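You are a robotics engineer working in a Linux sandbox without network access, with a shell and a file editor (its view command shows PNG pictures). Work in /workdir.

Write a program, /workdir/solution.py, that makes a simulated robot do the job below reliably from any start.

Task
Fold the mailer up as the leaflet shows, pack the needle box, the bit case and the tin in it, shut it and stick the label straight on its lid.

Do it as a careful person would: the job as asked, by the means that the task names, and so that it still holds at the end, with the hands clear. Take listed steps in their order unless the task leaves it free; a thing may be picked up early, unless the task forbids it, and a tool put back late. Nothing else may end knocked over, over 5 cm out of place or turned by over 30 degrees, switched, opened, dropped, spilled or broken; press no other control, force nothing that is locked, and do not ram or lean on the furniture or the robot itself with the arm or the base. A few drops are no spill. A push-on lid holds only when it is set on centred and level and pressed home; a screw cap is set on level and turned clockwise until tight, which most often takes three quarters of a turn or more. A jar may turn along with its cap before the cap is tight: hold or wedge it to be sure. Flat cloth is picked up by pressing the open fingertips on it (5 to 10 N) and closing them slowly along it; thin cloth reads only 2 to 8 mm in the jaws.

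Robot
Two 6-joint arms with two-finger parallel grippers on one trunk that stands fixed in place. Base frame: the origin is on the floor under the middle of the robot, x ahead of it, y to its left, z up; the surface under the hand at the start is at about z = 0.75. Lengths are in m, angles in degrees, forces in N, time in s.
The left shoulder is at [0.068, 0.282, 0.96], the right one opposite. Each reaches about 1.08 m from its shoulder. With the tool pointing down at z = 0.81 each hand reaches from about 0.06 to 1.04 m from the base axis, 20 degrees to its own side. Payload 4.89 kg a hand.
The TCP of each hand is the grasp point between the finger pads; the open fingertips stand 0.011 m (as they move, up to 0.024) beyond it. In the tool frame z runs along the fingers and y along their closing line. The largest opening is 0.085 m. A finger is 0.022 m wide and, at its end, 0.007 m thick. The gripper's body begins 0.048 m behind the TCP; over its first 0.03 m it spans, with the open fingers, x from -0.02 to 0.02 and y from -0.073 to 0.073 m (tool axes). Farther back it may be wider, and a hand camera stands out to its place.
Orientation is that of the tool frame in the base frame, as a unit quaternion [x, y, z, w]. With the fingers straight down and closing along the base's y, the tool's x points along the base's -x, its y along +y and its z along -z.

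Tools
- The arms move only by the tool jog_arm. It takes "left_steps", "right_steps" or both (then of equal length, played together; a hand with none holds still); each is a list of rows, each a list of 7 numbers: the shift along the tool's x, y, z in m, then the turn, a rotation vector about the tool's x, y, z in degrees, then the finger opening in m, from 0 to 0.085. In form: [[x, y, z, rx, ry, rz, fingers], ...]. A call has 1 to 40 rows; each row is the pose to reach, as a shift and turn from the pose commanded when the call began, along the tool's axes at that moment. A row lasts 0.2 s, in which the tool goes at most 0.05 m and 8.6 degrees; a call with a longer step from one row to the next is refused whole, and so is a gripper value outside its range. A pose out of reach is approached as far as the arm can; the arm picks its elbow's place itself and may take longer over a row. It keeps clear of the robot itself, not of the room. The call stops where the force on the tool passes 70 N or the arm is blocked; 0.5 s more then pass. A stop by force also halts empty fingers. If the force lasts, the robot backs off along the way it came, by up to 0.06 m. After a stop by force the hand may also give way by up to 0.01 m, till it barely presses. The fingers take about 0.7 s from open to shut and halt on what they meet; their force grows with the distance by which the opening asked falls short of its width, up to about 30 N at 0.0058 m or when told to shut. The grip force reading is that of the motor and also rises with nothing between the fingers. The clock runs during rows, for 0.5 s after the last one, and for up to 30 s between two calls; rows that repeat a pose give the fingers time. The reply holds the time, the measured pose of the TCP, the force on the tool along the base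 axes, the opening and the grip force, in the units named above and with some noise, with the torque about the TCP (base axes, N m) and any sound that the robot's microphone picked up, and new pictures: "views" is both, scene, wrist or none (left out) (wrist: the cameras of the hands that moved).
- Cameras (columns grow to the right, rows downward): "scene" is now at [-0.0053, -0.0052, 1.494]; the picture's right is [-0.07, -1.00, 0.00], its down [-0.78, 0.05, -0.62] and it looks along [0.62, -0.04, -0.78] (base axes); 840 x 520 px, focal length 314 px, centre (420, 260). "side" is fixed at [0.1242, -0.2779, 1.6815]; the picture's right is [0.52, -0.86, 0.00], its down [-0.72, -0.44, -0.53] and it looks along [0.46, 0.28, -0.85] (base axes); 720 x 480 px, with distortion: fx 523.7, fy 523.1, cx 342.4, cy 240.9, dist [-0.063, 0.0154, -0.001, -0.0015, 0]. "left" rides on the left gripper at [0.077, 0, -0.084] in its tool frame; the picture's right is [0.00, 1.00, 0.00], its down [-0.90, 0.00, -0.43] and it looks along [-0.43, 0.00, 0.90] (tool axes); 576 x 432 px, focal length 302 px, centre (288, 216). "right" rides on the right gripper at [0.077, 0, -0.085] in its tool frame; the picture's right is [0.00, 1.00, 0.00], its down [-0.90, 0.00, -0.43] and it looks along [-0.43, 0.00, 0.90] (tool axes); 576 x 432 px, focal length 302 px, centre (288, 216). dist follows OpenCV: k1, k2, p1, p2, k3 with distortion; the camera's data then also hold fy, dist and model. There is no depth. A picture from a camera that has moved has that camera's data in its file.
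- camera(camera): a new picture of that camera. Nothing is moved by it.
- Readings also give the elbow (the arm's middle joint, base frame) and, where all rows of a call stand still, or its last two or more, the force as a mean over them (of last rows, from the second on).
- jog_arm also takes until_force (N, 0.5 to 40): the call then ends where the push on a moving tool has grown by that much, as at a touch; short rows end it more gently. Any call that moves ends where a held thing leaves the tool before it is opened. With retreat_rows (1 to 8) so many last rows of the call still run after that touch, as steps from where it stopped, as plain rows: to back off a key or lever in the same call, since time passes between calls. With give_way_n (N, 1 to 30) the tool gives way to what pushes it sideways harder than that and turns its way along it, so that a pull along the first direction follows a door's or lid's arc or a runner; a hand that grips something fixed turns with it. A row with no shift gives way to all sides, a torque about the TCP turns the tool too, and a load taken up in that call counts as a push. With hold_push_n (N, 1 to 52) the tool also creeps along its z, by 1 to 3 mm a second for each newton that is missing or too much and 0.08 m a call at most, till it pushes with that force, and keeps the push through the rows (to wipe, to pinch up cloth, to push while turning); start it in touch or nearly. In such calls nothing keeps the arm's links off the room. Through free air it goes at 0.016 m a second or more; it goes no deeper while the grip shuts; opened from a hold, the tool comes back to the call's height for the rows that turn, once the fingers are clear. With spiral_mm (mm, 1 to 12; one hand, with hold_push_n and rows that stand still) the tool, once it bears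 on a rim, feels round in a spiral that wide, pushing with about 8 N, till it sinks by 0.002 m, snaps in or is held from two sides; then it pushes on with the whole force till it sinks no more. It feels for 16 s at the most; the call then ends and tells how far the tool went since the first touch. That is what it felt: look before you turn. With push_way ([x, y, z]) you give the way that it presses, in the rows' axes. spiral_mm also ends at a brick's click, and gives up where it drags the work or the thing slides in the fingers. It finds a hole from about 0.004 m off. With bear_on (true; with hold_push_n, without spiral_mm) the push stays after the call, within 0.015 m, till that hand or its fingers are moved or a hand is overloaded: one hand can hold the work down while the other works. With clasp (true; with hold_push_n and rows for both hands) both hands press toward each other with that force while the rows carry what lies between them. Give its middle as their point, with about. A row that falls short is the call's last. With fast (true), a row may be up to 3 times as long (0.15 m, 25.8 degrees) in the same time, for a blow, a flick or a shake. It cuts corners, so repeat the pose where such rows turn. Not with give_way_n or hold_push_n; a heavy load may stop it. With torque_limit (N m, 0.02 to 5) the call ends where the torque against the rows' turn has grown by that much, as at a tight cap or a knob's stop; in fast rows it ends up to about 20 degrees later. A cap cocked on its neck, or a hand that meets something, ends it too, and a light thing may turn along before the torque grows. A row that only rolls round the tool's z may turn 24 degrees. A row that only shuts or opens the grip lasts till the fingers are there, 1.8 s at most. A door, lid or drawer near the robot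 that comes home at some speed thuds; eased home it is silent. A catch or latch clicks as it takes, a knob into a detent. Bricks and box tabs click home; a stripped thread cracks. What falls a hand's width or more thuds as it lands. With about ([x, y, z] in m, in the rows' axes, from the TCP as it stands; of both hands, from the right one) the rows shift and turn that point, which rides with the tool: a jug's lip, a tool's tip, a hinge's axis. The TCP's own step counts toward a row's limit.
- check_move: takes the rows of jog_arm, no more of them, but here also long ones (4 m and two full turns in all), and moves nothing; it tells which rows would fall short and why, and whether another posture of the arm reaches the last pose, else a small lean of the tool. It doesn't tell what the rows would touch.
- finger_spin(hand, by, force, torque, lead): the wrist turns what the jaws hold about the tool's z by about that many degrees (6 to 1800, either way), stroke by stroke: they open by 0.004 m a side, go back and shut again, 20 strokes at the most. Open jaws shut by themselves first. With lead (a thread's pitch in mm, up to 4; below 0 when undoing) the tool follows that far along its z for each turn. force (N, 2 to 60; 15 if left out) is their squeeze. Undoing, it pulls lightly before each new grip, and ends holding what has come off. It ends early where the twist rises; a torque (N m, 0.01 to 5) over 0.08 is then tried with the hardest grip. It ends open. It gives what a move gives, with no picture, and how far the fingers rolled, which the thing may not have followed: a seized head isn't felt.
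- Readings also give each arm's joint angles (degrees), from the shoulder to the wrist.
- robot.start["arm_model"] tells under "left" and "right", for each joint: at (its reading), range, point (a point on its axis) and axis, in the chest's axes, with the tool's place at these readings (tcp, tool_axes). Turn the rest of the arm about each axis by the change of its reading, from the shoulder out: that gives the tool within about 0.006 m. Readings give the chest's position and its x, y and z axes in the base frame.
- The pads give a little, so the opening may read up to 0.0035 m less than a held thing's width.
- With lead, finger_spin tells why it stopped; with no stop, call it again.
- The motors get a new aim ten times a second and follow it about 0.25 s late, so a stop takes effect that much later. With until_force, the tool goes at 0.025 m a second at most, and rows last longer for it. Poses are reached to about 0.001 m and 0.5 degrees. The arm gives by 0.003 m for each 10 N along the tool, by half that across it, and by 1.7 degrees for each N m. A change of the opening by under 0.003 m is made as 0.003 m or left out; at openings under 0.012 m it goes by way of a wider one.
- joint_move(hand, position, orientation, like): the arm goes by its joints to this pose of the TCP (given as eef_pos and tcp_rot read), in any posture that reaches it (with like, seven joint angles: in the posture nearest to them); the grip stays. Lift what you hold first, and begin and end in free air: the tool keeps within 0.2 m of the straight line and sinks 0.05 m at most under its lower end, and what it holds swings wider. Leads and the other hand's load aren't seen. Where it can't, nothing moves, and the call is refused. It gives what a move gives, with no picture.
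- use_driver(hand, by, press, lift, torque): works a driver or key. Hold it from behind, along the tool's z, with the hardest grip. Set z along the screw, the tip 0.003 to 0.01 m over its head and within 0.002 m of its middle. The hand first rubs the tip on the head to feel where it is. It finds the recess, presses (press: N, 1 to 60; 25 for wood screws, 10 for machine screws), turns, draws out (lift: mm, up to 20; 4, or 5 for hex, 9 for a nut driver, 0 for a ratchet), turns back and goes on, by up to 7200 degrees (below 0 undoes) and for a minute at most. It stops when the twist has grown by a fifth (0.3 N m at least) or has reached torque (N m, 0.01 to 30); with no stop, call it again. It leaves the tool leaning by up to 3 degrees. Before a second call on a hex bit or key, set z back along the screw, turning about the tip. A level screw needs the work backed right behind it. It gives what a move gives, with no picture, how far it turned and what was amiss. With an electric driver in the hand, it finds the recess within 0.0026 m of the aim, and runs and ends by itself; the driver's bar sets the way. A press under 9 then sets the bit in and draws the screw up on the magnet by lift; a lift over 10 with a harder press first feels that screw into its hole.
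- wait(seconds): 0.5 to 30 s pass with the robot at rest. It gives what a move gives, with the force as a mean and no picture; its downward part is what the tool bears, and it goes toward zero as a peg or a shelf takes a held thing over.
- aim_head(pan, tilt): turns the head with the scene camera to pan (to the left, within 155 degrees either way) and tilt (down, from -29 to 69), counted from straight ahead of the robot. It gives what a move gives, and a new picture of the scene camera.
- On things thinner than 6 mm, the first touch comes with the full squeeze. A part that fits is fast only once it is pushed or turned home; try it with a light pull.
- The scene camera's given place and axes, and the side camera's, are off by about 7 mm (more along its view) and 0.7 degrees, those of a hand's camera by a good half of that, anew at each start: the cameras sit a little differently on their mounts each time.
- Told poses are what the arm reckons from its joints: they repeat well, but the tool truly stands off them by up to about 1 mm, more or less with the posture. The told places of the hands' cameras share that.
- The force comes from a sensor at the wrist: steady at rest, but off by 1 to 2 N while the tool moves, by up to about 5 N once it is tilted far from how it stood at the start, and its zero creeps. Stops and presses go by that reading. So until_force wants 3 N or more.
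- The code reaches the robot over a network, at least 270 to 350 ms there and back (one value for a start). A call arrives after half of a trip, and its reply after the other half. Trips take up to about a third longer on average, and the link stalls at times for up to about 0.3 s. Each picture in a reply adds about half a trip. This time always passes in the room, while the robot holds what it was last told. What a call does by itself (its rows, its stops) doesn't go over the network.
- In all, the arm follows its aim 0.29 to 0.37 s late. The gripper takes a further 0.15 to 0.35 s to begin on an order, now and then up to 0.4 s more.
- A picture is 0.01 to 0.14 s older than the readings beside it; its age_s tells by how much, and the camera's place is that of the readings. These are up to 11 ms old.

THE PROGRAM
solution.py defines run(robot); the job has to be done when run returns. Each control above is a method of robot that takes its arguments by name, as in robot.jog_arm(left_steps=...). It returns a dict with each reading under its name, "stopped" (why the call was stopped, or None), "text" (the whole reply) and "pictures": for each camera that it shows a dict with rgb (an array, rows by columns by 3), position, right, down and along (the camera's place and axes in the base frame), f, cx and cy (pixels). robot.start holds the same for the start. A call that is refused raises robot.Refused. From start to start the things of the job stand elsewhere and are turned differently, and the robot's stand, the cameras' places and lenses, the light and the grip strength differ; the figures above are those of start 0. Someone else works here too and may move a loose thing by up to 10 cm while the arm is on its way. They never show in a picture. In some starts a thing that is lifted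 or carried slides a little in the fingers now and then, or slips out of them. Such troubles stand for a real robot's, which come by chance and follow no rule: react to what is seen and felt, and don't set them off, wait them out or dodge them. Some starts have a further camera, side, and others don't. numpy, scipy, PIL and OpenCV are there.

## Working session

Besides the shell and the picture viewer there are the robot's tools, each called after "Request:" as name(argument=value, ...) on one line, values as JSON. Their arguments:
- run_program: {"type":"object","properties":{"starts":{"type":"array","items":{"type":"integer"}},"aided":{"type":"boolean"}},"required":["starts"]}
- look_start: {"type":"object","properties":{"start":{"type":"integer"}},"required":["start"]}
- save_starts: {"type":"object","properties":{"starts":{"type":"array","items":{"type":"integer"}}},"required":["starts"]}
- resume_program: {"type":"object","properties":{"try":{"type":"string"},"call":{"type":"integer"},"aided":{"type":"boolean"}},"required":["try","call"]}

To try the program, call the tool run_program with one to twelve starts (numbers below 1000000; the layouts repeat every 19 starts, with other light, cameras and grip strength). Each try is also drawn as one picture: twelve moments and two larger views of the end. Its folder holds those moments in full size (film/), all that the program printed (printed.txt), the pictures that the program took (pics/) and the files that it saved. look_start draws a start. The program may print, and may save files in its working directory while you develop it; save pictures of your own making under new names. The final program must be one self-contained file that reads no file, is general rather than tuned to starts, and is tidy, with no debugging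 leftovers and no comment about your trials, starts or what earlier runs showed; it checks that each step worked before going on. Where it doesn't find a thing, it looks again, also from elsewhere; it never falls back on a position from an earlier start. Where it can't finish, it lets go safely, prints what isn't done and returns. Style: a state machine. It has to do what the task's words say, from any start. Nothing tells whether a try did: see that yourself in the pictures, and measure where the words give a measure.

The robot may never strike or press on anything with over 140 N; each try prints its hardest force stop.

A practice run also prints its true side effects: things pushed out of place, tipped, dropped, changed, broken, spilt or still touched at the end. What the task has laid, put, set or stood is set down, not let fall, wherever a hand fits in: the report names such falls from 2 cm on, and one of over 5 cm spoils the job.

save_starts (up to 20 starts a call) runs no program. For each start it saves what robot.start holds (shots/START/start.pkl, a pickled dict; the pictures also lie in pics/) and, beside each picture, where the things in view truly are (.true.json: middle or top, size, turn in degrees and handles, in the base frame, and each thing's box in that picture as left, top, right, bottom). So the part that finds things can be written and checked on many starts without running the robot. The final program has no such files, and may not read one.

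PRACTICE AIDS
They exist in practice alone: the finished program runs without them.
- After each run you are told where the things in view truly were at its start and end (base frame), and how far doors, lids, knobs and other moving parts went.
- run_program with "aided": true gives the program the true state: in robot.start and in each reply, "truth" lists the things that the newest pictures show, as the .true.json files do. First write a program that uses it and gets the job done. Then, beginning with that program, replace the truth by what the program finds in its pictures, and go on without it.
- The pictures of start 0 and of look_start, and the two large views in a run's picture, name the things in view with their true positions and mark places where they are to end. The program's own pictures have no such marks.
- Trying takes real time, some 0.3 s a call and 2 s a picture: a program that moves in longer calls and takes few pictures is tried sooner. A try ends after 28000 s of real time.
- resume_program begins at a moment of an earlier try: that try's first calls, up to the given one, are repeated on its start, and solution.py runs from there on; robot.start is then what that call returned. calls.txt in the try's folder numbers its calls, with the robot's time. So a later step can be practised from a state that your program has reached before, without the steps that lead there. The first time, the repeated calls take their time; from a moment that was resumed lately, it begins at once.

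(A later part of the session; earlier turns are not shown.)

Request:
run_program(starts=[32,20,29,27,30,33,36,37], aided=true)

```text
start 32: the program ran to its end; ended at 163 s after 107 calls; force stops 0; side effects: none; picture: runs/037_start32/film.png
truly, at the start (base frame, m): mailer middle [0.49, -0.159, 0.752], turned -126.0 degrees; needle box middle [0.393, 0.087, 0.759], turned 7.0 degrees; mailer inside top [0.493, -0.162, 0.753], turned -126.0 degrees; bit case middle [0.557, 0.31, 0.758], turned -174.0 degrees; tin middle [0.641, 0.129, 0.758], turned 26.0 degrees; label middle [0.438, -0.462, 0.826], turned -98.0 degrees; label feeder middle [0.498, -0.47, 0.787], turned -98.0 degrees; mailer right lid wing middle [0.564, -0.353, 0.751], turned to 0.0 degrees (shut 90.0, open 0.0); mailer tuck flap middle [0.697, -0.312, 0.751], turned to 0.0 degrees (shut 90.0, open 0.0); mailer lid middle [0.631, -0.263, 0.751], turned to 0.0 degrees (shut 90.0, open 0.0); mailer right back ear middle [0.489, -0.306, 0.752], turned to -0.0 degrees (shut 90.0, open 0.0); mailer back wall middle [0.561, -0.211, 0.752], turned to 0.0 degrees (shut 90.0, open 0.0); mailer left lid wing middle [0.697, -0.172, 0.751], turned to 0.0 degrees (shut 90.0, open 0.0); mailer left inner wall middle [0.612, 0.007, 0.752], turned to -0.0 degrees (shut 90.0, open 0.0); mailer right outer wall middle [0.412, -0.266, 0.752], turned to 0.0 degrees (shut 90.0, open 0.0); mailer right wall top middle [0.389, -0.296, 0.752], turned to -0.0 degrees (shut 90.0, open 0.0)
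truly, at the end (base frame, m): mailer middle [0.467, 0.119, 0.752], turned -86.0 degrees; needle box middle [0.43, 0.531, 0.759], turned 0.0 degrees; mailer inside top [0.471, 0.119, 0.753], turned -86.0 degrees; bit case middle [0.551, 0.53, 0.758], turned -180.0 degrees; tin middle [0.667, 0.53, 0.758], turned 26.0 degrees; label middle [0.438, -0.462, 0.826], turned -98.0 degrees; mailer right inner wall middle [0.48, -0.087, 0.752], turned to 0.0 degrees (shut 90.0, open 0.0); mailer left inner wall middle [0.455, 0.325, 0.752], turned to 0.0 degrees (shut 90.0, open 0.0); mailer right wall top middle [0.478, -0.051, 0.752], turned to 0.0 degrees (shut 90.0, open 0.0); mailer left wall top middle [0.457, 0.288, 0.752], turned to 0.1 degrees (shut 90.0, open 0.0); mailer right outer wall middle [0.475, -0.013, 0.752], turned to 0.0 degrees (shut 90.0, open 0.0); mailer left outer wall middle [0.459, 0.251, 0.752], turned to 0.1 degrees (shut 90.0, open 0.0); mailer right front ear middle [0.388, -0.005, 0.752], turned to 0.0 degrees (shut 90.0, open 0.0); mailer left front ear middle [0.374, 0.232, 0.752], turned to 0.0 degrees (shut 90.0, open 0.0); mailer right back ear middle [0.561, 0.006, 0.752], turned to 0.0 degrees (shut 90.0, open 0.0); mailer left back ear middle [0.546, 0.243, 0.752], turned to 0.0 degrees (shut 90.0, open 0.0)
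truly, parts that move: mailer right lid wing turns from 90 (shut) to 0 (open) degrees: 0 at the start, 0 to 0 on the way, 0 at the end; mailer tuck flap turns from 90 (shut) to 0 (open) degrees: 0 at the start, 0 to 0 on the way, 0 at the end; mailer lid turns from 90 (shut) to 0 (open) degrees: 0 at the start, 0 to 0 on the way, 0 at the end; mailer right back ear turns from 90 (shut) to 0 (open) degrees: -0 at the start, -0.1 to -0 on the way, 0 at the end; mailer back wall turns from 90 (shut) to 0 (open) degrees: 0 at the start, 0 to 0 on the way, 0 at the end; mailer left lid wing turns from 90 (shut) to 0 (open) degrees: 0 at the start, 0 to 0 on the way, 0 at the end; mailer left inner wall turns from 90 (shut) to 0 (open) degrees: -0 at the start, -0 to -0 on the way, 0 at the end; mailer right outer wall turns from 90 (shut) to 0 (open) degrees: 0 at the start, 0 to 0.1 on the way, 0 at the end
left undone: None

start 20: the program ran to its end; ended at 131 s after 82 calls; force stops 0; side effects: none; picture: runs/037_start20/film.png
truly, at the start (base frame, m): mailer middle [0.449, 0.074, 0.752], turned -94.0 degrees; needle box middle [0.446, 0.512, 0.759], turned 84.0 degrees; mailer inside top [0.453, 0.074, 0.753], turned -94.0 degrees; bit case middle [0.501, 0.411, 0.758], turned -122.0 degrees; tin middle [0.625, 0.321, 0.758], turned 17.0 degrees; label middle [0.529, -0.23, 0.826], turned -115.0 degrees; mailer right back ear middle [0.527, -0.051, 0.752], turned to -0.0 degrees (shut 90.0, open 0.0); mailer right lid wing middle [0.614, -0.05, 0.751], turned to 0.0 degrees (shut 90.0, open 0.0); label feeder middle [0.584, -0.256, 0.787], turned -115.0 degrees; mailer right outer wall middle [0.439, -0.058, 0.752], turned to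 0.0 degrees (shut 90.0, open 0.0); mailer right wall top middle [0.437, -0.095, 0.752], turned to -0.0 degrees (shut 90.0, open 0.0); mailer right inner wall middle [0.434, -0.132, 0.752], turned to -0.0 degrees (shut 90.0, open 0.0); mailer back wall middle [0.537, 0.068, 0.752], turned to 0.0 degrees (shut 90.0, open 0.0); mailer lid middle [0.623, 0.062, 0.751], turned to 0.0 degrees (shut 90.0, open 0.0); mailer right front ear middle [0.354, -0.038, 0.752], turned to 0.0 degrees (shut 90.0, open 0.0); mailer tuck flap middle [0.705, 0.056, 0.751], turned to 0.0 degrees (shut 90.0, open 0.0)
truly, at the end (base frame, m): mailer middle [0.464, 0.12, 0.752], turned -87.0 degrees; needle box middle [0.446, 0.512, 0.759], turned 84.0 degrees; mailer inside top [0.468, 0.121, 0.753], turned -87.0 degrees; bit case middle [0.551, 0.537, 0.758], turned -180.0 degrees; tin middle [0.669, 0.537, 0.758], turned 17.0 degrees; label middle [0.529, -0.23, 0.826], turned -115.0 degrees; mailer right inner wall middle [0.474, -0.086, 0.752], turned to 0.0 degrees (shut 90.0, open 0.0); mailer left inner wall middle [0.453, 0.327, 0.752], turned to -0.0 degrees (shut 90.0, open 0.0); mailer right wall top middle [0.472, -0.049, 0.752], turned to 0.0 degrees (shut 90.0, open 0.0); mailer left wall top middle [0.455, 0.29, 0.752], turned to 0.6 degrees (shut 90.0, open 0.0); mailer right outer wall middle [0.47, -0.012, 0.752], turned to -0.0 degrees (shut 90.0, open 0.0); mailer left outer wall middle [0.457, 0.253, 0.752], turned to 0.0 degrees (shut 90.0, open 0.0); mailer right front ear middle [0.383, -0.003, 0.752], turned to 0.1 degrees (shut 90.0, open 0.0); mailer left front ear middle [0.371, 0.235, 0.752], turned to -0.0 degrees (shut 90.0, open 0.0); mailer right back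 ear middle [0.556, 0.006, 0.752], turned to -0.0 degrees (shut 90.0, open 0.0); label feeder middle [0.584, -0.256, 0.787], turned -115.0 degrees
truly, parts that move: mailer right back ear turns from 90 (shut) to 0 (open) degrees: -0 at the start, -0.1 to -0 on the way, -0 at the end; mailer right lid wing turns from 90 (shut) to 0 (open) degrees: 0 at the start, 0 to 0.1 on the way, 0.1 at the end; mailer right outer wall turns from 90 (shut) to 0 (open) degrees: 0 at the start, 0 to 0 on the way, -0 at the end; mailer right wall top turns from 90 (shut) to 0 (open) degrees: -0 at the start, -0 to -0 on the way, 0 at the end; mailer right inner wall turns from 90 (shut) to 0 (open) degrees: -0 at the start, -0 to -0 on the way, 0 at the end; mailer back wall turns from 90 (shut) to 0 (open) degrees: 0 at the start, 0 to 0 on the way, -0 at the end; mailer lid turns from 90 (shut) to 0 (open) degrees: 0 at the start, 0 to 0 on the way, 0 at the end; mailer right front ear turns from 90 (shut) to 0 (open) degrees: 0 at the start, 0 to 0.1 on the way, 0.1 at the end
left undone: None

start 29: the program ran to its end; ended at 162 s after 107 calls; force stops 0; side effects: none; picture: runs/037_start29/film.png
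truly, at the start (base frame, m): mailer middle [0.515, -0.089, 0.752], turned -97.0 degrees; needle box middle [0.399, 0.326, 0.759], turned 15.0 degrees; mailer inside top [0.519, -0.09, 0.753], turned -97.0 degrees; bit case middle [0.519, 0.242, 0.758], turned -130.0 degrees; tin middle [0.618, 0.368, 0.758], turned 10.0 degrees; label middle [0.552, -0.329, 0.826], turned -100.0 degrees; mailer back wall middle [0.602, -0.1, 0.752], turned to 0.0 degrees (shut 90.0, open 0.0); mailer right back ear middle [0.586, -0.218, 0.752], turned to -0.0 degrees (shut 90.0, open 0.0); mailer right outer wall middle [0.498, -0.221, 0.752], turned to 0.0 degrees (shut 90.0, open 0.0); mailer front wall middle [0.428, -0.079, 0.752], turned to -0.0 degrees (shut 90.0, open 0.0); mailer lid middle [0.688, -0.111, 0.751], turned to 0.0 degrees (shut 90.0, open 0.0); mailer right wall top middle [0.494, -0.258, 0.752], turned to -0.0 degrees (shut 90.0, open 0.0); mailer right front ear middle [0.414, -0.197, 0.752], turned to 0.0 degrees (shut 90.0, open 0.0); mailer left back ear middle [0.615, 0.018, 0.752], turned to -0.0 degrees (shut 90.0, open 0.0); mailer right lid wing middle [0.674, -0.222, 0.751], turned to 0.0 degrees (shut 90.0, open 0.0); mailer left outer wall middle [0.531, 0.042, 0.752], turned to 0.0 degrees (shut 90.0, open 0.0)
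truly, at the end (base frame, m): mailer middle [0.468, 0.11, 0.751], turned -86.0 degrees; needle box middle [0.425, 0.53, 0.759], turned 0.0 degrees; mailer inside top [0.472, 0.11, 0.753], turned -86.0 degrees; bit case middle [0.729, 0.531, 0.758], turned -180.0 degrees; tin middle [0.617, 0.53, 0.758], turned 10.0 degrees; label middle [0.552, -0.329, 0.826], turned -100.0 degrees; mailer left inner wall middle [0.454, 0.316, 0.752], turned to 0.2 degrees (shut 90.0, open 0.0); mailer right inner wall middle [0.483, -0.096, 0.752], turned to -0.0 degrees (shut 90.0, open 0.0); mailer right wall top middle [0.48, -0.06, 0.752], turned to 0.0 degrees (shut 90.0, open 0.0); mailer left wall top middle [0.456, 0.279, 0.752], turned to -0.1 degrees (shut 90.0, open 0.0); mailer right outer wall middle [0.478, -0.022, 0.752], turned to 0.0 degrees (shut 90.0, open 0.0); mailer right front ear middle [0.39, -0.015, 0.752], turned to -0.0 degrees (shut 90.0, open 0.0); mailer left outer wall middle [0.459, 0.242, 0.752], turned to 0.1 degrees (shut 90.0, open 0.0); mailer left front ear middle [0.373, 0.222, 0.752], turned to 0.1 degrees (shut 90.0, open 0.0); mailer right back ear middle [0.563, -0.003, 0.752], turned to 0.1 degrees (shut 90.0, open 0.0); mailer left back ear middle [0.546, 0.234, 0.752], turned to 0.0 degrees (shut 90.0, open 0.0)
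truly, parts that move: mailer back wall turns from 90 (shut) to 0 (open) degrees: 0 at the start, 0 to 0 on the way, 0 at the end; mailer right back ear turns from 90 (shut) to 0 (open) degrees: -0 at the start, -0 to 0.1 on the way, 0.1 at the end; mailer right outer wall turns from 90 (shut) to 0 (open) degrees: 0 at the start, 0 to 0 on the way, 0 at the end; mailer front wall turns from 90 (shut) to 0 (open) degrees: -0 at the start, -0 to -0 on the way, 0 at the end; mailer lid turns from 90 (shut) to 0 (open) degrees: 0 at the start, 0 to 0 on the way, 0 at the end; mailer right wall top turns from 90 (shut) to 0 (open) degrees: -0 at the start, -0 to -0 on the way, 0 at the end; mailer right front ear turns from 90 (shut) to 0 (open) degrees: 0 at the start, -0.1 to 0.1 on the way, -0 at the end; mailer left back ear turns from 90 (shut) to 0 (open) degrees: -0 at the start, -0.1 to -0 on the way, 0 at the end
left undone: None

start 27: the program ran to its end; ended at 164 s after 106 calls; force stops 0; side effects: none; picture: runs/037_start27/film.png
truly, at the start (base frame, m): mailer middle [0.672, -0.054, 0.752], turned -90.0 degrees; needle box middle [0.772, 0.188, 0.759], turned -65.0 degrees; mailer inside top [0.676, -0.054, 0.753], turned -90.0 degrees; bit case middle [0.542, 0.142, 0.758], turned -89.0 degrees; tin middle [0.587, 0.241, 0.758], turned -147.0 degrees; label middle [0.732, -0.363, 0.826], turned -118.0 degrees; mailer left inner wall middle [0.673, 0.153, 0.752], turned to -0.0 degrees (shut 90.0, open 0.0); mailer right inner wall middle [0.671, -0.26, 0.752], turned to -0.0 degrees (shut 90.0, open 0.0); mailer right wall top middle [0.671, -0.224, 0.752], turned to -0.0 degrees (shut 90.0, open 0.0); mailer left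 wall top middle [0.672, 0.116, 0.752], turned to -0.0 degrees (shut 90.0, open 0.0); mailer right outer wall middle [0.671, -0.186, 0.752], turned to 0.0 degrees (shut 90.0, open 0.0); mailer right front ear middle [0.584, -0.172, 0.752], turned to 0.0 degrees (shut 90.0, open 0.0); label feeder middle [0.786, -0.392, 0.787], turned -118.0 degrees; mailer left outer wall middle [0.672, 0.079, 0.752], turned to 0.0 degrees (shut 90.0, open 0.0); mailer right back ear middle [0.758, -0.173, 0.752], turned to -0.0 degrees (shut 90.0, open 0.0); mailer left front ear middle [0.586, 0.065, 0.752], turned to 0.0 degrees (shut 90.0, open 0.0)
truly, at the end (base frame, m): mailer middle [0.611, 0.118, 0.752], turned -86.0 degrees; needle box middle [0.766, 0.53, 0.759], turned 0.0 degrees; mailer inside top [0.615, 0.119, 0.753], turned -86.0 degrees; bit case middle [0.685, 0.605, 0.758], turned 0.0 degrees; tin middle [0.583, 0.53, 0.758], turned -147.0 degrees; label middle [0.732, -0.363, 0.826], turned -118.0 degrees; mailer right inner wall middle [0.624, -0.088, 0.752], turned to 0.0 degrees (shut 90.0, open 0.0); mailer left inner wall middle [0.598, 0.325, 0.752], turned to 0.1 degrees (shut 90.0, open 0.0); mailer right wall top middle [0.622, -0.051, 0.752], turned to 0.0 degrees (shut 90.0, open 0.0); mailer left wall top middle [0.601, 0.288, 0.752], turned to -0.1 degrees (shut 90.0, open 0.0); mailer right outer wall middle [0.619, -0.014, 0.752], turned to 0.0 degrees (shut 90.0, open 0.0); mailer left outer wall middle [0.603, 0.251, 0.752], turned to 0.2 degrees (shut 90.0, open 0.0); mailer right front ear middle [0.532, -0.006, 0.752], turned to 0.3 degrees (shut 90.0, open 0.0); mailer left front ear middle [0.517, 0.232, 0.752], turned to 0.1 degrees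 (shut 90.0, open 0.0); mailer right back ear middle [0.705, 0.005, 0.752], turned to 0.1 degrees (shut 90.0, open 0.0); mailer left back ear middle [0.69, 0.242, 0.752], turned to 0.0 degrees (shut 90.0, open 0.0)
truly, parts that move: mailer left inner wall turns from 90 (shut) to 0 (open) degrees: -0 at the start, -0 to 0.3 on the way, 0.1 at the end; mailer right inner wall turns from 90 (shut) to 0 (open) degrees: -0 at the start, -0 to -0 on the way, 0 at the end; mailer right wall top turns from 90 (shut) to 0 (open) degrees: -0 at the start, -0 to -0 on the way, 0 at the end; mailer left wall top turns from 90 (shut) to 0 (open) degrees: -0 at the start, -0.2 to 0.2 on the way, -0.1 at the end; mailer right outer wall turns from 90 (shut) to 0 (open) degrees: 0 at the start, 0 to 0 on the way, 0 at the end; mailer right front ear turns from 90 (shut) to 0 (open) degrees: 0 at the start, 0 to 0.3 on the way, 0.3 at the end; mailer left outer wall turns from 90 (shut) to 0 (open) degrees: 0 at the start, 0 to 0.2 on the way, 0.2 at the end; mailer right back ear turns from 90 (shut) to 0 (open) degrees: -0 at the start, -0 to 0.1 on the way, 0.1 at the end
left undone: None

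start 30: the program ran to its end; ended at 159 s after 100 calls; force stops 0; side effects: none; picture: runs/037_start30/film.png
truly, at the start (base frame, m): mailer middle [0.503, -0.057, 0.752], turned -122.0 degrees; needle box middle [0.415, 0.369, 0.759], turned -131.0 degrees; mailer inside top [0.506, -0.059, 0.753], turned -122.0 degrees; bit case middle [0.386, 0.151, 0.758], turned -16.0 degrees; tin middle [0.46, 0.23, 0.758], turned 163.0 degrees; label middle [0.509, -0.379, 0.826], turned -123.0 degrees; mailer back wall middle [0.578, -0.104, 0.752], turned to 0.0 degrees (shut 90.0, open 0.0); mailer lid middle [0.651, -0.149, 0.751], turned to 0.0 degrees (shut 90.0, open 0.0); mailer right back ear middle [0.513, -0.204, 0.752], turned to -0.0 degrees (shut 90.0, open 0.0); mailer left inner wall middle [0.612, 0.118, 0.752], turned to -0.0 degrees (shut 90.0, open 0.0); mailer right lid wing middle [0.591, -0.245, 0.751], turned to 0.0 degrees (shut 90.0, open 0.0); mailer left wall top middle [0.592, 0.087, 0.752], turned to -0.0 degrees (shut 90.0, open 0.0); mailer tuck flap middle [0.721, -0.193, 0.751], turned to 0.0 degrees (shut 90.0, open 0.0); mailer right outer wall middle [0.433, -0.17, 0.752], turned to 0.0 degrees (shut 90.0, open 0.0); mailer left front ear middle [0.492, 0.089, 0.752], turned to 0.0 degrees (shut 90.0, open 0.0); mailer left back ear middle [0.639, -0.002, 0.752], turned to -0.0 degrees (shut 90.0, open 0.0)
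truly, at the end (base frame, m): mailer middle [0.468, 0.118, 0.751], turned -86.0 degrees; needle box middle [0.539, 0.53, 0.759], turned -180.0 degrees; mailer inside top [0.472, 0.119, 0.753], turned -86.0 degrees; bit case middle [0.67, 0.53, 0.758], turned 0.0 degrees; tin middle [0.438, 0.53, 0.758], turned 163.0 degrees; label middle [0.509, -0.379, 0.826], turned -123.0 degrees; mailer right inner wall middle [0.482, -0.088, 0.752], turned to 0.0 degrees (shut 90.0, open 0.0); mailer left inner wall middle [0.454, 0.325, 0.752], turned to 0.0 degrees (shut 90.0, open 0.0); mailer right wall top middle [0.48, -0.051, 0.752], turned to 0.0 degrees (shut 90.0, open 0.0); mailer left wall top middle [0.457, 0.288, 0.752], turned to 0.3 degrees (shut 90.0, open 0.0); mailer right outer wall middle [0.477, -0.014, 0.752], turned to 0.0 degrees (shut 90.0, open 0.0); mailer left outer wall middle [0.459, 0.251, 0.752], turned to 0.0 degrees (shut 90.0, open 0.0); mailer right front ear middle [0.39, -0.006, 0.752], turned to 0.0 degrees (shut 90.0, open 0.0); mailer left front ear middle [0.374, 0.231, 0.752], turned to 0.0 degrees (shut 90.0, open 0.0); mailer right back ear middle [0.563, 0.006, 0.752], turned to 0.0 degrees (shut 90.0, open 0.0); mailer left back ear middle [0.546, 0.243, 0.752], turned to 0.1 degrees (shut 90.0, open 0.0)
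truly, parts that move: mailer back wall turns from 90 (shut) to 0 (open) degrees: 0 at the start, 0 to 0 on the way, 0 at the end; mailer lid turns from 90 (shut) to 0 (open) degrees: 0 at the start, 0 to 0 on the way, 0 at the end; mailer right back ear turns from 90 (shut) to 0 (open) degrees: -0 at the start, -0.1 to -0 on the way, 0 at the end; mailer left inner wall turns from 90 (shut) to 0 (open) degrees: -0 at the start, -0 to -0 on the way, 0 at the end; mailer right lid wing turns from 90 (shut) to 0 (open) degrees: 0 at the start, 0 to 0.1 on the way, 0.1 at the end; mailer left wall top turns from 90 (shut) to 0 (open) degrees: -0 at the start, -0 to 0.3 on the way, 0.3 at the end; mailer tuck flap turns from 90 (shut) to 0 (open) degrees: 0 at the start, 0 to 0 on the way, 0 at the end; mailer right outer wall turns from 90 (shut) to 0 (open) degrees: 0 at the start, 0 to 0 on the way, 0 at the end
left undone: None

start 33: the program ran to its end; ended at 168 s after 111 calls; force stops 0; side effects: none; picture: runs/037_start33/film.png
truly, at the start (base frame, m): mailer middle [0.672, -0.015, 0.752], turned -111.0 degrees; needle box middle [0.841, 0.312, 0.759], turned 75.0 degrees; mailer inside top [0.675, -0.016, 0.753], turned -111.0 degrees; bit case middle [0.828, 0.191, 0.758], turned 113.0 degrees; tin middle [0.656, 0.322, 0.758], turned 164.0 degrees; label middle [0.672, -0.418, 0.826], turned -75.0 degrees; mailer right front ear middle [0.548, -0.095, 0.752], turned to 0.0 degrees (shut 90.0, open 0.0); mailer right wall top middle [0.61, -0.173, 0.752], turned to -0.0 degrees (shut 90.0, open 0.0); mailer right outer wall middle [0.624, -0.139, 0.752], turned to 0.0 degrees (shut 90.0, open 0.0); mailer right inner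 wall middle [0.597, -0.208, 0.752], turned to -0.0 degrees (shut 90.0, open 0.0); mailer front wall middle [0.59, 0.017, 0.752], turned to -0.0 degrees (shut 90.0, open 0.0); mailer right back ear middle [0.71, -0.157, 0.752], turned to -0.0 degrees (shut 90.0, open 0.0); mailer back wall middle [0.754, -0.047, 0.752], turned to 0.0 degrees (shut 90.0, open 0.0); mailer left inner wall middle [0.746, 0.178, 0.752], turned to -0.0 degrees (shut 90.0, open 0.0); mailer left front ear middle [0.634, 0.127, 0.752], turned to 0.0 degrees (shut 90.0, open 0.0); mailer right lid wing middle [0.794, -0.182, 0.751], turned to 0.0 degrees (shut 90.0, open 0.0)
truly, at the end (base frame, m): mailer middle [0.661, 0.12, 0.751], turned -86.0 degrees; needle box middle [0.795, 0.53, 0.759], turned 0.0 degrees; mailer inside top [0.665, 0.12, 0.753], turned -86.0 degrees; bit case middle [0.794, 0.633, 0.758], turned 180.0 degrees; tin middle [0.654, 0.531, 0.758], turned 164.0 degrees; label middle [0.672, -0.418, 0.826], turned -75.0 degrees; mailer right inner wall middle [0.674, -0.086, 0.752], turned to 0.0 degrees (shut 90.0, open 0.0); mailer left inner wall middle [0.648, 0.326, 0.752], turned to -0.0 degrees (shut 90.0, open 0.0); mailer right wall top middle [0.671, -0.05, 0.752], turned to 0.0 degrees (shut 90.0, open 0.0); mailer left wall top middle [0.65, 0.289, 0.752], turned to 0.1 degrees (shut 90.0, open 0.0); mailer right outer wall middle [0.669, -0.012, 0.752], turned to 0.0 degrees (shut 90.0, open 0.0); mailer left outer wall middle [0.652, 0.252, 0.752], turned to 0.0 degrees (shut 90.0, open 0.0); mailer right front ear middle [0.582, -0.004, 0.752], turned to 0.0 degrees (shut 90.0, open 0.0); mailer left front ear middle [0.567, 0.233, 0.752], turned to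 0.0 degrees (shut 90.0, open 0.0); mailer right back ear middle [0.755, 0.007, 0.752], turned to 0.0 degrees (shut 90.0, open 0.0); mailer left back ear middle [0.74, 0.244, 0.752], turned to 0.0 degrees (shut 90.0, open 0.0)
truly, parts that move: mailer right front ear turns from 90 (shut) to 0 (open) degrees: 0 at the start, 0 to 0 on the way, 0 at the end; mailer right wall top turns from 90 (shut) to 0 (open) degrees: -0 at the start, -0 to -0 on the way, 0 at the end; mailer right outer wall turns from 90 (shut) to 0 (open) degrees: 0 at the start, 0 to 0 on the way, 0 at the end; mailer right inner wall turns from 90 (shut) to 0 (open) degrees: -0 at the start, -0 to -0 on the way, 0 at the end; mailer front wall turns from 90 (shut) to 0 (open) degrees: -0 at the start, -0 to -0 on the way, 0 at the end; mailer right back ear turns from 90 (shut) to 0 (open) degrees: -0 at the start, -0.1 to -0 on the way, 0 at the end; mailer back wall turns from 90 (shut) to 0 (open) degrees: 0 at the start, 0 to 0 on the way, 0 at the end; mailer left inner wall turns from 90 (shut) to 0 (open) degrees: -0 at the start, -0 to -0 on the way, -0 at the end
left undone: None

start 36: the program ran to its end; ended at 131 s after 82 calls; force stops 0; side effects: none; picture: runs/037_start36/film.png
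truly, at the start (base frame, m): mailer middle [0.494, 0.116, 0.752], turned -78.0 degrees; needle box middle [0.751, 0.43, 0.759], turned -173.0 degrees; mailer inside top [0.498, 0.117, 0.753], turned -78.0 degrees; bit case middle [0.56, 0.533, 0.758], turned -155.0 degrees; tin middle [0.462, 0.463, 0.758], turned -170.0 degrees; label middle [0.594, -0.172, 0.826], turned -122.0 degrees; mailer right back ear middle [0.604, 0.018, 0.752], turned to -0.0 degrees (shut 90.0, open 0.0); mailer right outer wall middle [0.522, -0.014, 0.752], turned to 0.0 degrees (shut 90.0, open 0.0); mailer back wall middle [0.581, 0.134, 0.752], turned to 0.0 degrees (shut 90.0, open 0.0); mailer right wall top middle [0.53, -0.05, 0.752], turned to -0.0 degrees (shut 90.0, open 0.0); mailer right lid wing middle [0.688, 0.043, 0.751], turned to 0.0 degrees (shut 90.0, open 0.0); mailer right inner wall middle [0.537, -0.086, 0.752], turned to -0.0 degrees (shut 90.0, open 0.0); mailer right front ear middle [0.434, -0.018, 0.752], turned to 0.0 degrees (shut 90.0, open 0.0); mailer lid middle [0.665, 0.152, 0.751], turned to 0.0 degrees (shut 90.0, open 0.0); mailer front wall middle [0.409, 0.098, 0.752], turned to -0.0 degrees (shut 90.0, open 0.0); mailer left back ear middle [0.554, 0.25, 0.751], turned to -0.0 degrees (shut 90.0, open 0.0)
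truly, at the end (base frame, m): mailer middle [0.524, 0.161, 0.752], turned -92.0 degrees; needle box middle [0.746, 0.582, 0.759], turned 180.0 degrees; mailer inside top [0.528, 0.161, 0.753], turned -92.0 degrees; bit case middle [0.477, 0.584, 0.758], turned 180.0 degrees; tin middle [0.594, 0.583, 0.758], turned -169.0 degrees; label middle [0.594, -0.172, 0.826], turned -122.0 degrees; mailer right inner wall middle [0.518, -0.045, 0.752], turned to 0.0 degrees (shut 90.0, open 0.0); mailer right wall top middle [0.519, -0.008, 0.752], turned to 0.0 degrees (shut 90.0, open 0.0); mailer left inner wall middle [0.53, 0.368, 0.752], turned to 0.3 degrees (shut 90.0, open 0.0); mailer right outer wall middle [0.52, 0.029, 0.752], turned to 0.0 degrees (shut 90.0, open 0.0); mailer left wall top middle [0.529, 0.331, 0.752], turned to 0.9 degrees (shut 90.0, open 0.0); mailer right front ear middle [0.434, 0.045, 0.752], turned to -0.0 degrees (shut 90.0, open 0.0); mailer left front ear middle [0.441, 0.283, 0.752], turned to 0.1 degrees (shut 90.0, open 0.0); mailer left outer wall middle [0.528, 0.294, 0.752], turned to 0.0 degrees (shut 90.0, open 0.0); mailer right back ear middle [0.607, 0.04, 0.752], turned to 0.1 degrees (shut 90.0, open 0.0); label feeder middle [0.646, -0.204, 0.787], turned -122.0 degrees
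truly, parts that move: mailer right back ear turns from 90 (shut) to 0 (open) degrees: -0 at the start, -0 to 0.1 on the way, 0.1 at the end; mailer right outer wall turns from 90 (shut) to 0 (open) degrees: 0 at the start, 0 to 0 on the way, 0 at the end; mailer back wall turns from 90 (shut) to 0 (open) degrees: 0 at the start, 0 to 0 on the way, 0 at the end; mailer right wall top turns from 90 (shut) to 0 (open) degrees: -0 at the start, -0 to -0 on the way, 0 at the end; mailer right lid wing turns from 90 (shut) to 0 (open) degrees: 0 at the start, 0 to 0 on the way, 0 at the end; mailer right inner wall turns from 90 (shut) to 0 (open) degrees: -0 at the start, -0 to -0 on the way, 0 at the end; mailer right front ear turns from 90 (shut) to 0 (open) degrees: 0 at the start, -0.1 to 0 on the way, -0 at the end; mailer lid turns from 90 (shut) to 0 (open) degrees: 0 at the start, 0 to 0 on the way, 0 at the end
left undone: None

start 37: the program ran to its end; ended at 223 s after 145 calls; force stops 0; side effects: none; picture: runs/037_start37/film.png
truly, at the start (base frame, m): mailer middle [0.627, -0.001, 0.752], turned -72.0 degrees; needle box middle [0.577, 0.328, 0.759], turned -3.0 degrees; mailer inside top [0.631, 0.0, 0.753], turned -72.0 degrees; bit case middle [0.691, 0.206, 0.758], turned -102.0 degrees; tin middle [0.806, 0.316, 0.758], turned 1.0 degrees; label middle [0.501, -0.318, 0.826], turned -118.0 degrees; mailer right front ear middle [0.581, -0.141, 0.752], turned to 0.0 degrees (shut 90.0, open 0.0); mailer front wall middle [0.544, -0.028, 0.752], turned to -0.0 degrees (shut 90.0, open 0.0); mailer right outer wall middle [0.668, -0.127, 0.752], turned to 0.0 degrees (shut 90.0, open 0.0); mailer right wall top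 middle [0.68, -0.163, 0.752], turned to -0.0 degrees (shut 90.0, open 0.0); label feeder middle [0.555, -0.347, 0.787], turned -118.0 degrees; mailer right inner wall middle [0.691, -0.198, 0.752], turned to -0.0 degrees (shut 90.0, open 0.0); mailer left inner wall middle [0.563, 0.195, 0.752], turned to -0.0 degrees (shut 90.0, open 0.0); mailer left wall top middle [0.575, 0.16, 0.752], turned to -0.0 degrees (shut 90.0, open 0.0); mailer right back ear middle [0.746, -0.088, 0.752], turned to -0.0 degrees (shut 90.0, open 0.0); mailer left front ear middle [0.508, 0.085, 0.752], turned to 0.0 degrees (shut 90.0, open 0.0)
truly, at the end (base frame, m): mailer middle [0.569, 0.11, 0.752], turned -84.0 degrees; needle box middle [0.575, 0.531, 0.759], turned 0.0 degrees; mailer inside top [0.573, 0.111, 0.753], turned -84.0 degrees; bit case middle [0.706, 0.53, 0.758], turned 180.0 degrees; tin middle [0.793, 0.53, 0.758], turned 1.0 degrees; label middle [0.501, -0.318, 0.826], turned -118.0 degrees; mailer left inner wall middle [0.548, 0.316, 0.752], turned to 0.1 degrees (shut 90.0, open 0.0); mailer right inner wall middle [0.591, -0.095, 0.752], turned to -0.0 degrees (shut 90.0, open 0.0); mailer right wall top middle [0.587, -0.059, 0.752], turned to 0.0 degrees (shut 90.0, open 0.0); mailer left wall top middle [0.552, 0.279, 0.752], turned to -0.0 degrees (shut 90.0, open 0.0); mailer right front ear middle [0.496, -0.017, 0.752], turned to 0.0 degrees (shut 90.0, open 0.0); mailer right outer wall middle [0.583, -0.022, 0.752], turned to 0.0 degrees (shut 90.0, open 0.0); mailer left outer wall middle [0.556, 0.242, 0.752], turned to -0.0 degrees (shut 90.0, open 0.0); mailer left front ear middle [0.471, 0.219, 0.752], turned to 0.0 degrees (shut 90.0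, open 0.0); mailer right back ear middle [0.668, 0.001, 0.752], turned to 0.0 degrees (shut 90.0, open 0.0); mailer left back ear middle [0.643, 0.237, 0.752], turned to -0.0 degrees (shut 90.0, open 0.0)
truly, parts that move: mailer right front ear turns from 90 (shut) to 0 (open) degrees: 0 at the start, 0 to 0.1 on the way, 0 at the end; mailer front wall turns from 90 (shut) to 0 (open) degrees: -0 at the start, -0 to -0 on the way, -0 at the end; mailer right outer wall turns from 90 (shut) to 0 (open) degrees: 0 at the start, 0 to 0 on the way, 0 at the end; mailer right wall top turns from 90 (shut) to 0 (open) degrees: -0 at the start, -0 to -0 on the way, 0 at the end; mailer right inner wall turns from 90 (shut) to 0 (open) degrees: -0 at the start, -0 to -0 on the way, -0 at the end; mailer left inner wall turns from 90 (shut) to 0 (open) degrees: -0 at the start, -0 to 0.1 on the way, 0.1 at the end; mailer left wall top turns from 90 (shut) to 0 (open) degrees: -0 at the start, -0.1 to -0 on the way, -0 at the end; mailer right back ear turns from 90 (shut) to 0 (open) degrees: -0 at the start, -0 to -0 on the way, 0 at the end
left undone: None
```

```bash
cd /workdir && for d in runs/037_start*; do echo "=== $d"; sed -n '/STATE square/,$p' $d/log.txt | grep -v "sight\|STATE" | head -24 | cut -c1-150; done
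```

```text
=== runs/037_start20
[115|69] down l[-138,-75,1]z1.3 F[0,-2,9] g27
[115|70] down r[138,75,1]z1.4 F[-1,0,1] g26
[118|72] to slide l[-133,-70,1]z0.9 F[-3,-6,10] g27
[118|73] to slide r[132,69,1]z1.2 F[1,1,2] g26
[123|75] slid l[-131,-67,1]z1.3 F[4,2,9] g26 M[7,-1,-1]
[123|76] slid r[134,70,3]z3.5 F[4,-1,7] g26 M[7,-1,-1]
END None
=== runs/037_start27
[112|69] down l[-138,75,1]z1.4 F[-1,-3,8] g26
[112|70] down r[138,-75,2]z1.6 F[0,0,4] g26
[114|72] to slide l[-133,71,1]z1.4 F[-2,3,6] g27
[114|73] to slide r[132,-70,1]z1.5 F[1,-2,5] g26
[128|76] slid l[-131,70,1]z1.5 F[4,2,6] g25 M[82,16,2]
[128|77] slid r[132,-69,2]z2.0 F[1,1,6] g27 M[82,16,2]
[150|93] down l[-138,75,1]z1.2 F[-1,-1,7] g26
[150|94] down r[138,-75,1]z1.4 F[1,0,6] g26
[153|96] to slide l[-133,70,1]z1.1 F[-2,4,6] g26
[153|97] to slide r[132,-70,1]z1.4 F[2,-2,4] g26
[158|99] slid l[-132,69,1]z1.4 F[0,2,6] g26 M[3,2,-1]
[158|100] slid r[133,-69,2]z1.6 F[6,0,6] g27 M[3,2,-1]
END None
=== runs/037_start29
[108|70] down l[-138,74,1]z1.4 F[0,-2,6] g26
[108|71] down r[138,-74,1]z1.1 F[1,-1,3] g26
[110|73] to slide l[-133,69,1]z1.1 F[-2,3,6] g26
[110|74] to slide r[132,-69,1]z1.0 F[6,-3,4] g26
[126|77] slid l[-131,69,1]z1.3 F[6,1,7] g26 M[84,13,1]
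[126|78] slid r[131,-68,2]z2.2 F[1,0,3] g26 M[84,13,1]
[148|94] down l[-139,74,1]z1.2 F[0,-2,7] g26
[148|95] down r[137,-74,1]z1.0 F[2,1,0] g26
[151|97] to slide l[-134,71,1]z1.2 F[-2,4,5] g26 M[-1,-2,0]
[151|98] to slide r[132,-68,1]z1.0 F[5,-1,2] g26 M[-1,-2,0]
[155|100] slid l[-131,69,1]z1.4 F[5,0,6] g26 M[11,2,0]
[155|101] slid r[132,-67,3]z3.3 F[6,0,6] g26 M[11,2,0]
END None
=== runs/037_start30
[137|85] down l[-139,-72,2]z1.5 F[0,-1,4] g26
[137|86] down r[139,75,1]z1.3 F[0,0,7] g26
[140|88] to slide l[-133,-67,2]z1.6 F[-2,-4,6] g26
[140|89] to slide r[134,72,1]z1.4 F[4,4,7] g27
[151|92] slid l[-130,-67,1]z1.4 F[2,2,6] g26 M[3,4,0]
[151|93] slid r[134,70,1]z1.3 F[5,0,8] g27 M[3,4,0]
END None
=== runs/037_start32
[112|70] down l[-140,-72,1]z1.2 F[0,-1,3] g26
[112|71] down r[138,74,1]z1.3 F[1,0,6] g26
[114|73] to slide l[-134,-67,1]z1.2 F[-2,-1,2] g26
[114|74] to slide r[133,69,1]z1.3 F[1,3,5] g26
[128|77] slid l[-131,-67,0]z0.1 F[1,1,2] g26 M[48,9,-4]
[128|78] slid r[133,69,3]z3.4 F[5,2,9] g26 M[48,9,-4]
[150|94] down l[-138,76,1]z1.3 F[-1,-1,4] g26
[150|95] down r[138,-76,2]z1.5 F[-1,0,5] g26
[152|97] to slide l[-133,72,1]z1.2 F[-2,2,3] g26
[152|98] to slide r[133,-71,1]z1.0 F[2,-4,6] g26
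[156|100] slid l[-133,71,1]z1.3 F[1,3,5] g26 M[2,3,0]
[156|101] slid r[133,-70,1]z1.2 F[1,2,4] g26 M[2,3,0]
END None
=== runs/037_start33
[120|75] down l[-140,-76,2]z1.7 F[0,-1,1] g26
[120|76] down r[138,74,1]z1.2 F[2,-2,4] g26
[123|78] to slide l[-134,-70,1]z1.4 F[-2,-1,3] g26 M[-1,-2,-1]
[123|79] to slide r[132,69,1]z1.2 F[1,2,3] g26 M[-1,-2,-1]
[130|81] slid l[-134,-69,1]z1.4 F[0,0,3] g26 M[24,9,-6]
[130|82] slid r[133,69,4]z3.6 F[5,-2,8] g26 M[24,9,-6]
[155|98] down l[-139,74,2]z2.0 F[0,0,0] g26
[155|99] down r[138,-74,1]z1.3 F[1,-3,5] g26
[158|101] to slide l[-133,69,1]z1.4 F[-1,1,2] g26
[158|102] to slide r[132,-69,1]z1.2 F[2,-3,4] g26
[162|104] slid l[-133,68,1]z1.4 F[2,1,3] g27
[162|105] slid r[132,-69,1]z1.1 F[2,0,4] g26
END None
=== runs/037_start36
[114|69] down l[-139,74,0]z0.5 F[-1,-1,5] g26
[114|70] down r[138,-76,1]z1.4 F[1,-1,6] g26
[117|72] to slide l[-133,70,0]z0.3 F[-2,3,4] g26
[117|73] to slide r[132,-71,1]z1.5 F[3,-3,6] g26
[124|75] slid l[-131,69,1]z0.8 F[3,0,5] g27 M[13,13,-6]
[124|76] slid r[132,-69,4]z3.8 F[1,1,10] g25 M[13,13,-6]
END None
=== runs/037_start37
[140|85] down l[-138,76,1]z0.8 F[0,-1,3] g26
[140|86] down r[138,-73,1]z1.2 F[0,0,1] g26
[143|88] to slide l[-132,70,1]z0.9 F[-1,1,3] g26 M[2,-1,0]
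[143|89] to slide r[133,-68,2]z1.9 F[1,-2,3] g26 M[2,-1,0]
[155|92] slid l[-132,69,1]z1.0 F[0,-1,3] g26 M[82,32,7]
[155|93] slid r[132,-67,3]z3.3 F[4,2,6] g26 M[82,32,7]
[177|109] down l[-138,76,1]z0.9 F[0,-1,4] g26
[177|110] down r[138,-73,1]z1.1 F[0,0,0] g26
[180|112] to slide l[-132,70,1]z0.9 F[-1,1,3] g26 M[2,-1,0]
[180|113] to slide r[132,-68,3]z2.6 F[2,-2,2] g26 M[2,-1,0]
[186|115] slid l[-132,69,1]z0.8 F[1,-1,2] g26 M[35,9,2]
[186|116] slid r[132,-67,3]z3.1 F[4,0,5] g26 M[35,9,2]
[209|132] down l[-138,76,1]z1.0 F[0,-1,3] g26
[209|133] down r[138,-73,1]z1.1 F[0,0,0] g26
[211|135] to slide l[-132,70,1]z1.1 F[-1,1,2] g26
[211|136] to slide r[132,-68,1]z1.2 F[3,-1,0] g27
[216|138] slid l[-132,69,1]z1.0 F[-1,1,3] g26 M[10,9,2]
[216|139] slid r[131,-66,3]z3.2 F[-1,3,3] g26 M[10,9,2]
END None
```

```bash
cd /workdir
for d in runs/036_start*; do echo "=== $d $(grep -c . $d/log.txt) $(tail -2 $d/log.txt | head -1 | cut -c1-60)"; grep "gauge\|flap 108\|label on lid" $d/log.txt | sed 's/^\[[0-9|]*\] //; s/gauge //' | tr '\n' ';' | cut -c1-620; echo; done
```

```text
=== runs/036_start20 173 [1074|540] gauge lid 94
('wall', -1) 88;('wall', 1) 88;('outer', 1) 90;('outer', -1) 90;('wing', 1) 95;('wing', -1) 95;flap 108 l[1,-6,158] F[1,-1,5] g0 TF=108 L=5;flap 60;lid 94;label on lid at [19,1,0] err [-1,1,0];label on lid at [20,1,1] err [-1,0,1];lid 94;

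=== runs/036_start21 195 [1102|608] gauge lid 94
('wall', -1) 88;('wall', 1) 84;('outer', 1) 90;('outer', -1) 90;('wing', 1) 95;('wing', -1) 90;flap 108 l[0,-6,158] F[0,0,4] g0 M[1,2,1] TF=107 L=5;flap 60;lid 88;label on lid at [22,1,0] err [-1,0,0];label on lid at [22,0,0] err [-1,0,1];lid 94;

=== runs/036_start24 194 [1096|599] gauge lid 88
('wall', -1) 88;('wall', 1) 88;('outer', 1) 90;('outer', -1) 90;('wing', 1) 90;('wing', -1) 90;flap 108 l[0,-7,159] F[1,-1,3] g0 M[0,2,0] TF=106 L=5;flap 60;lid 94;label on lid at [19,0,0] err [-1,0,0];label on lid at [18,0,0] err [-1,1,0];lid 88;

=== runs/036_start27 205 [1148|638] gauge lid 88
('wall', -1) 88;('wall', 1) 88;('outer', 1) 90;('outer', -1) 90;('wing', 1) 95;('wing', -1) 95;flap 108 l[1,-7,158] F[-1,-1,3] g0 TF=106 L=6;flap 60;lid 91;label on lid at [20,-1,1] err [0,0,0];label on lid at [20,-1,1] err [0,0,0];lid 88;

=== runs/036_start28 210 [1169|643] gauge lid 88
('wall', -1) 88;('wall', 1) 88;('outer', 1) 90;('outer', -1) 90;('wing', 1) 90;('wing', -1) 95;flap 108 l[1,-7,159] F[-1,-1,4] g0 TF=106;flap 60;lid 88;label on lid at [19,-1,1] err [0,0,0];label on lid at [19,-1,1] err [0,0,0];lid 88;

=== runs/036_start29 95 [390|252] trouble l[-259,-42,190] F[1,-2,0] g0

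=== runs/036_start30 184 [1090|587] gauge lid 94
('wall', -1) 88;('wall', 1) 88;('outer', 1) 90;('outer', -1) 90;('wing', 1) 90;('wing', -1) 95;flap 108 l[1,-8,158] F[-1,-1,4] g0 TF=106 L=6;flap 60;lid 88;label on lid at [20,0,-1] err [0,0,0];label on lid at [20,0,0] err [0,0,1];lid 94;

=== runs/036_start31 195 [1107|602] gauge lid 94
('wall', -1) 88;('wall', 1) 88;('outer', 1) 90;('outer', -1) 90;('wing', 1) 90;('wing', -1) 95;flap 108 l[1,-8,159] F[0,-1,4] g0 TF=106 L=6;flap 60;lid 94;label on lid at [19,0,0] err [-1,0,0];label on lid at [19,0,0] err [0,0,0];lid 94;

=== runs/036_start32 211 [1174|648] gauge lid 91
('wall', -1) 88;('wall', 1) 88;('outer', 1) 90;('outer', -1) 90;('wing', 1) 95;('wing', -1) 95;flap 108 l[0,-7,159] F[-2,0,2] g0 TF=106 L=4;flap 60;lid 88;label on lid at [18,1,0] err [-1,-1,0];label on lid at [18,1,0] err [-1,-1,0];lid 91;

=== runs/036_start33 205 [1147|623] gauge lid 94
('wall', -1) 88;('wall', 1) 88;('outer', 1) 90;('outer', -1) 90;('wing', 1) 95;('wing', -1) 95;flap 108 l[0,-8,158] F[1,-2,4] g0 TF=107 L=5;flap 60;lid 94;label on lid at [18,-1,1] err [0,0,0];label on lid at [19,-2,1] err [-1,-1,0];lid 94;

=== runs/036_start34 174 [1028|549] gauge lid 91
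('wall', -1) 88;('wall', 1) 88;('outer', 1) 90;('outer', -1) 90;('wing', 1) 95;('wing', -1) 95;flap 108 l[0,-7,158] F[-1,-1,4] g0 TF=107 L=5;flap 60;lid 88;label on lid at [18,2,-1] err [0,0,-1];label on lid at [18,2,-1] err [0,0,-1];lid 91;

=== runs/036_start37 211 [1192|650] gauge lid 94
('wall', -1) 88;('wall', 1) 88;('outer', 1) 90;('outer', -1) 90;('wing', 1) 90;('wing', -1) 95;flap 108 l[1,-8,158] F[0,-1,3] g0 TF=106 L=6;flap 60;lid 91;label on lid at [21,0,0] err [-1,0,0];label on lid at [21,0,0] err [-1,-1,0];lid 94;
```

```bash
cd /workdir && grep -n -B14 -A25 "^Could not roll" runs/036_start20/log.txt | cut -c1-170
```

```text
62-[496|234] rolled 175 r[93,0,28] F[-3,0,1] g16 RIW=126 ROW=90 RWT=44
63-[502|237] peck 95.0 r[94,29,13] F[-1,-3,25] g17
64-[505|238] peck 95.7 r[95,29,13] F[0,-3,25] g17
65-[507|239] peck 96.4 r[95,30,13] F[-1,-1,24] g17
66-[510|240] peck 97.1 r[96,29,13] F[2,-3,25] g17
67-[512|241] peck 97.8 r[96,29,13] F[1,-3,25] g17
68-[515|242] peck 98.5 r[97,29,13] F[0,-3,24] g17
69-[517|243] peck 99.2 r[97,29,11] F[0,-4,21] g17 RIW=93 RWT=88 click, click
70-[527|252] sight 0.97 err 0.4 -0.0 -0.2
71-[527|252] sight 0.92 err 0.2 -0.1 -0.2
72-[527|252] gauge ('outer', 1) 90
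73-[527|252] STATE left side
74-[527|255] sight 0.92 err 0.2 -0.1 -0.2
75-[538|259] sight 0.93 err 0.0 -0.1 -0.2
76:Could not roll and lock the left wall: stopped in row 6 (right hand): the force on the tool passed its limit at 70 N (the readings are from after the stop); the comman
77-[542|260] trouble l[-226,-45,190] F[2,0,2] g19 STOP:stopped in row 6 (right hand): the force on the tool passed its limit 
78-[547|263] STATE left side
79-[547|266] sight 0.92 err 0.3 0.1 -0.2
80-[555|270] sight 0.93 err 0.0 0.1 -0.2
81-[572|274] pried -0.1 l[-171,0,61] F[0,-1,7] g0 LIW=97 LWT=3
82-[579|277] to seize l[-230,0,66] F[2,-1,3] g46 LIW=51 LWT=-0
83-[594|284] side let go l[-190,0,126] F[2,-1,2] g36 LIW=28
84-[601|287] rolled 70 l[-112,0,74] F[1,-2,4] g71 LWT=6 LIW=66 LOW=73
85-[604|289] rolled 92 l[-78,0,61] F[1,-1,4] g58 LWT=9 LIW=83 LOW=90
86-[612|292] rolled 175 l[-93,0,25] F[-4,1,0] g15 M[-1,2,0] LIW=126 LWT=46 LBE=90
87-[618|295] peck 95.0 l[-94,29,13] F[0,-1,32] g17 M[-1,2,0]
88-[620|296] peck 95.7 l[-94,29,13] F[-1,-1,31] g17 M[-1,2,0]
89-[623|297] peck 96.4 l[-95,29,13] F[2,-1,31] g17 M[-1,2,0]
90-[625|298] peck 97.1 l[-96,29,13] F[-1,-1,30] g17 M[-1,2,0]
91-[628|299] peck 97.8 l[-97,29,13] F[-2,-1,31] g17 M[-1,2,0]
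92-[630|300] peck 98.5 l[-97,29,13] F[-1,-1,30] g17 M[-1,2,0]
93-[633|301] peck 99.2 l[-98,29,13] F[-2,-1,32] g17 M[-1,2,0]
94-[635|302] peck 99.9 l[-99,29,11] F[1,0,28] g17 M[-1,4,-1] LIW=89 LWT=91 click, click
95-[647|312] sight 0.88 err 0.3 -0.5 0.2 STOP:stopped in row 1 (right hand): the held thing left the tool; the comma
96-[647|312] sight 0.88 err 0.5 -0.5 0.1
97-[647|312] gauge ('outer', -1) 90
98-[647|312] STATE needles
99-[647|315] sight 0.89 err 0.5 -0.4 0.1
100-[655|318] saw needle box err [-1,0,0]
101-[662|320] saw needle box err [0,1,0]
```

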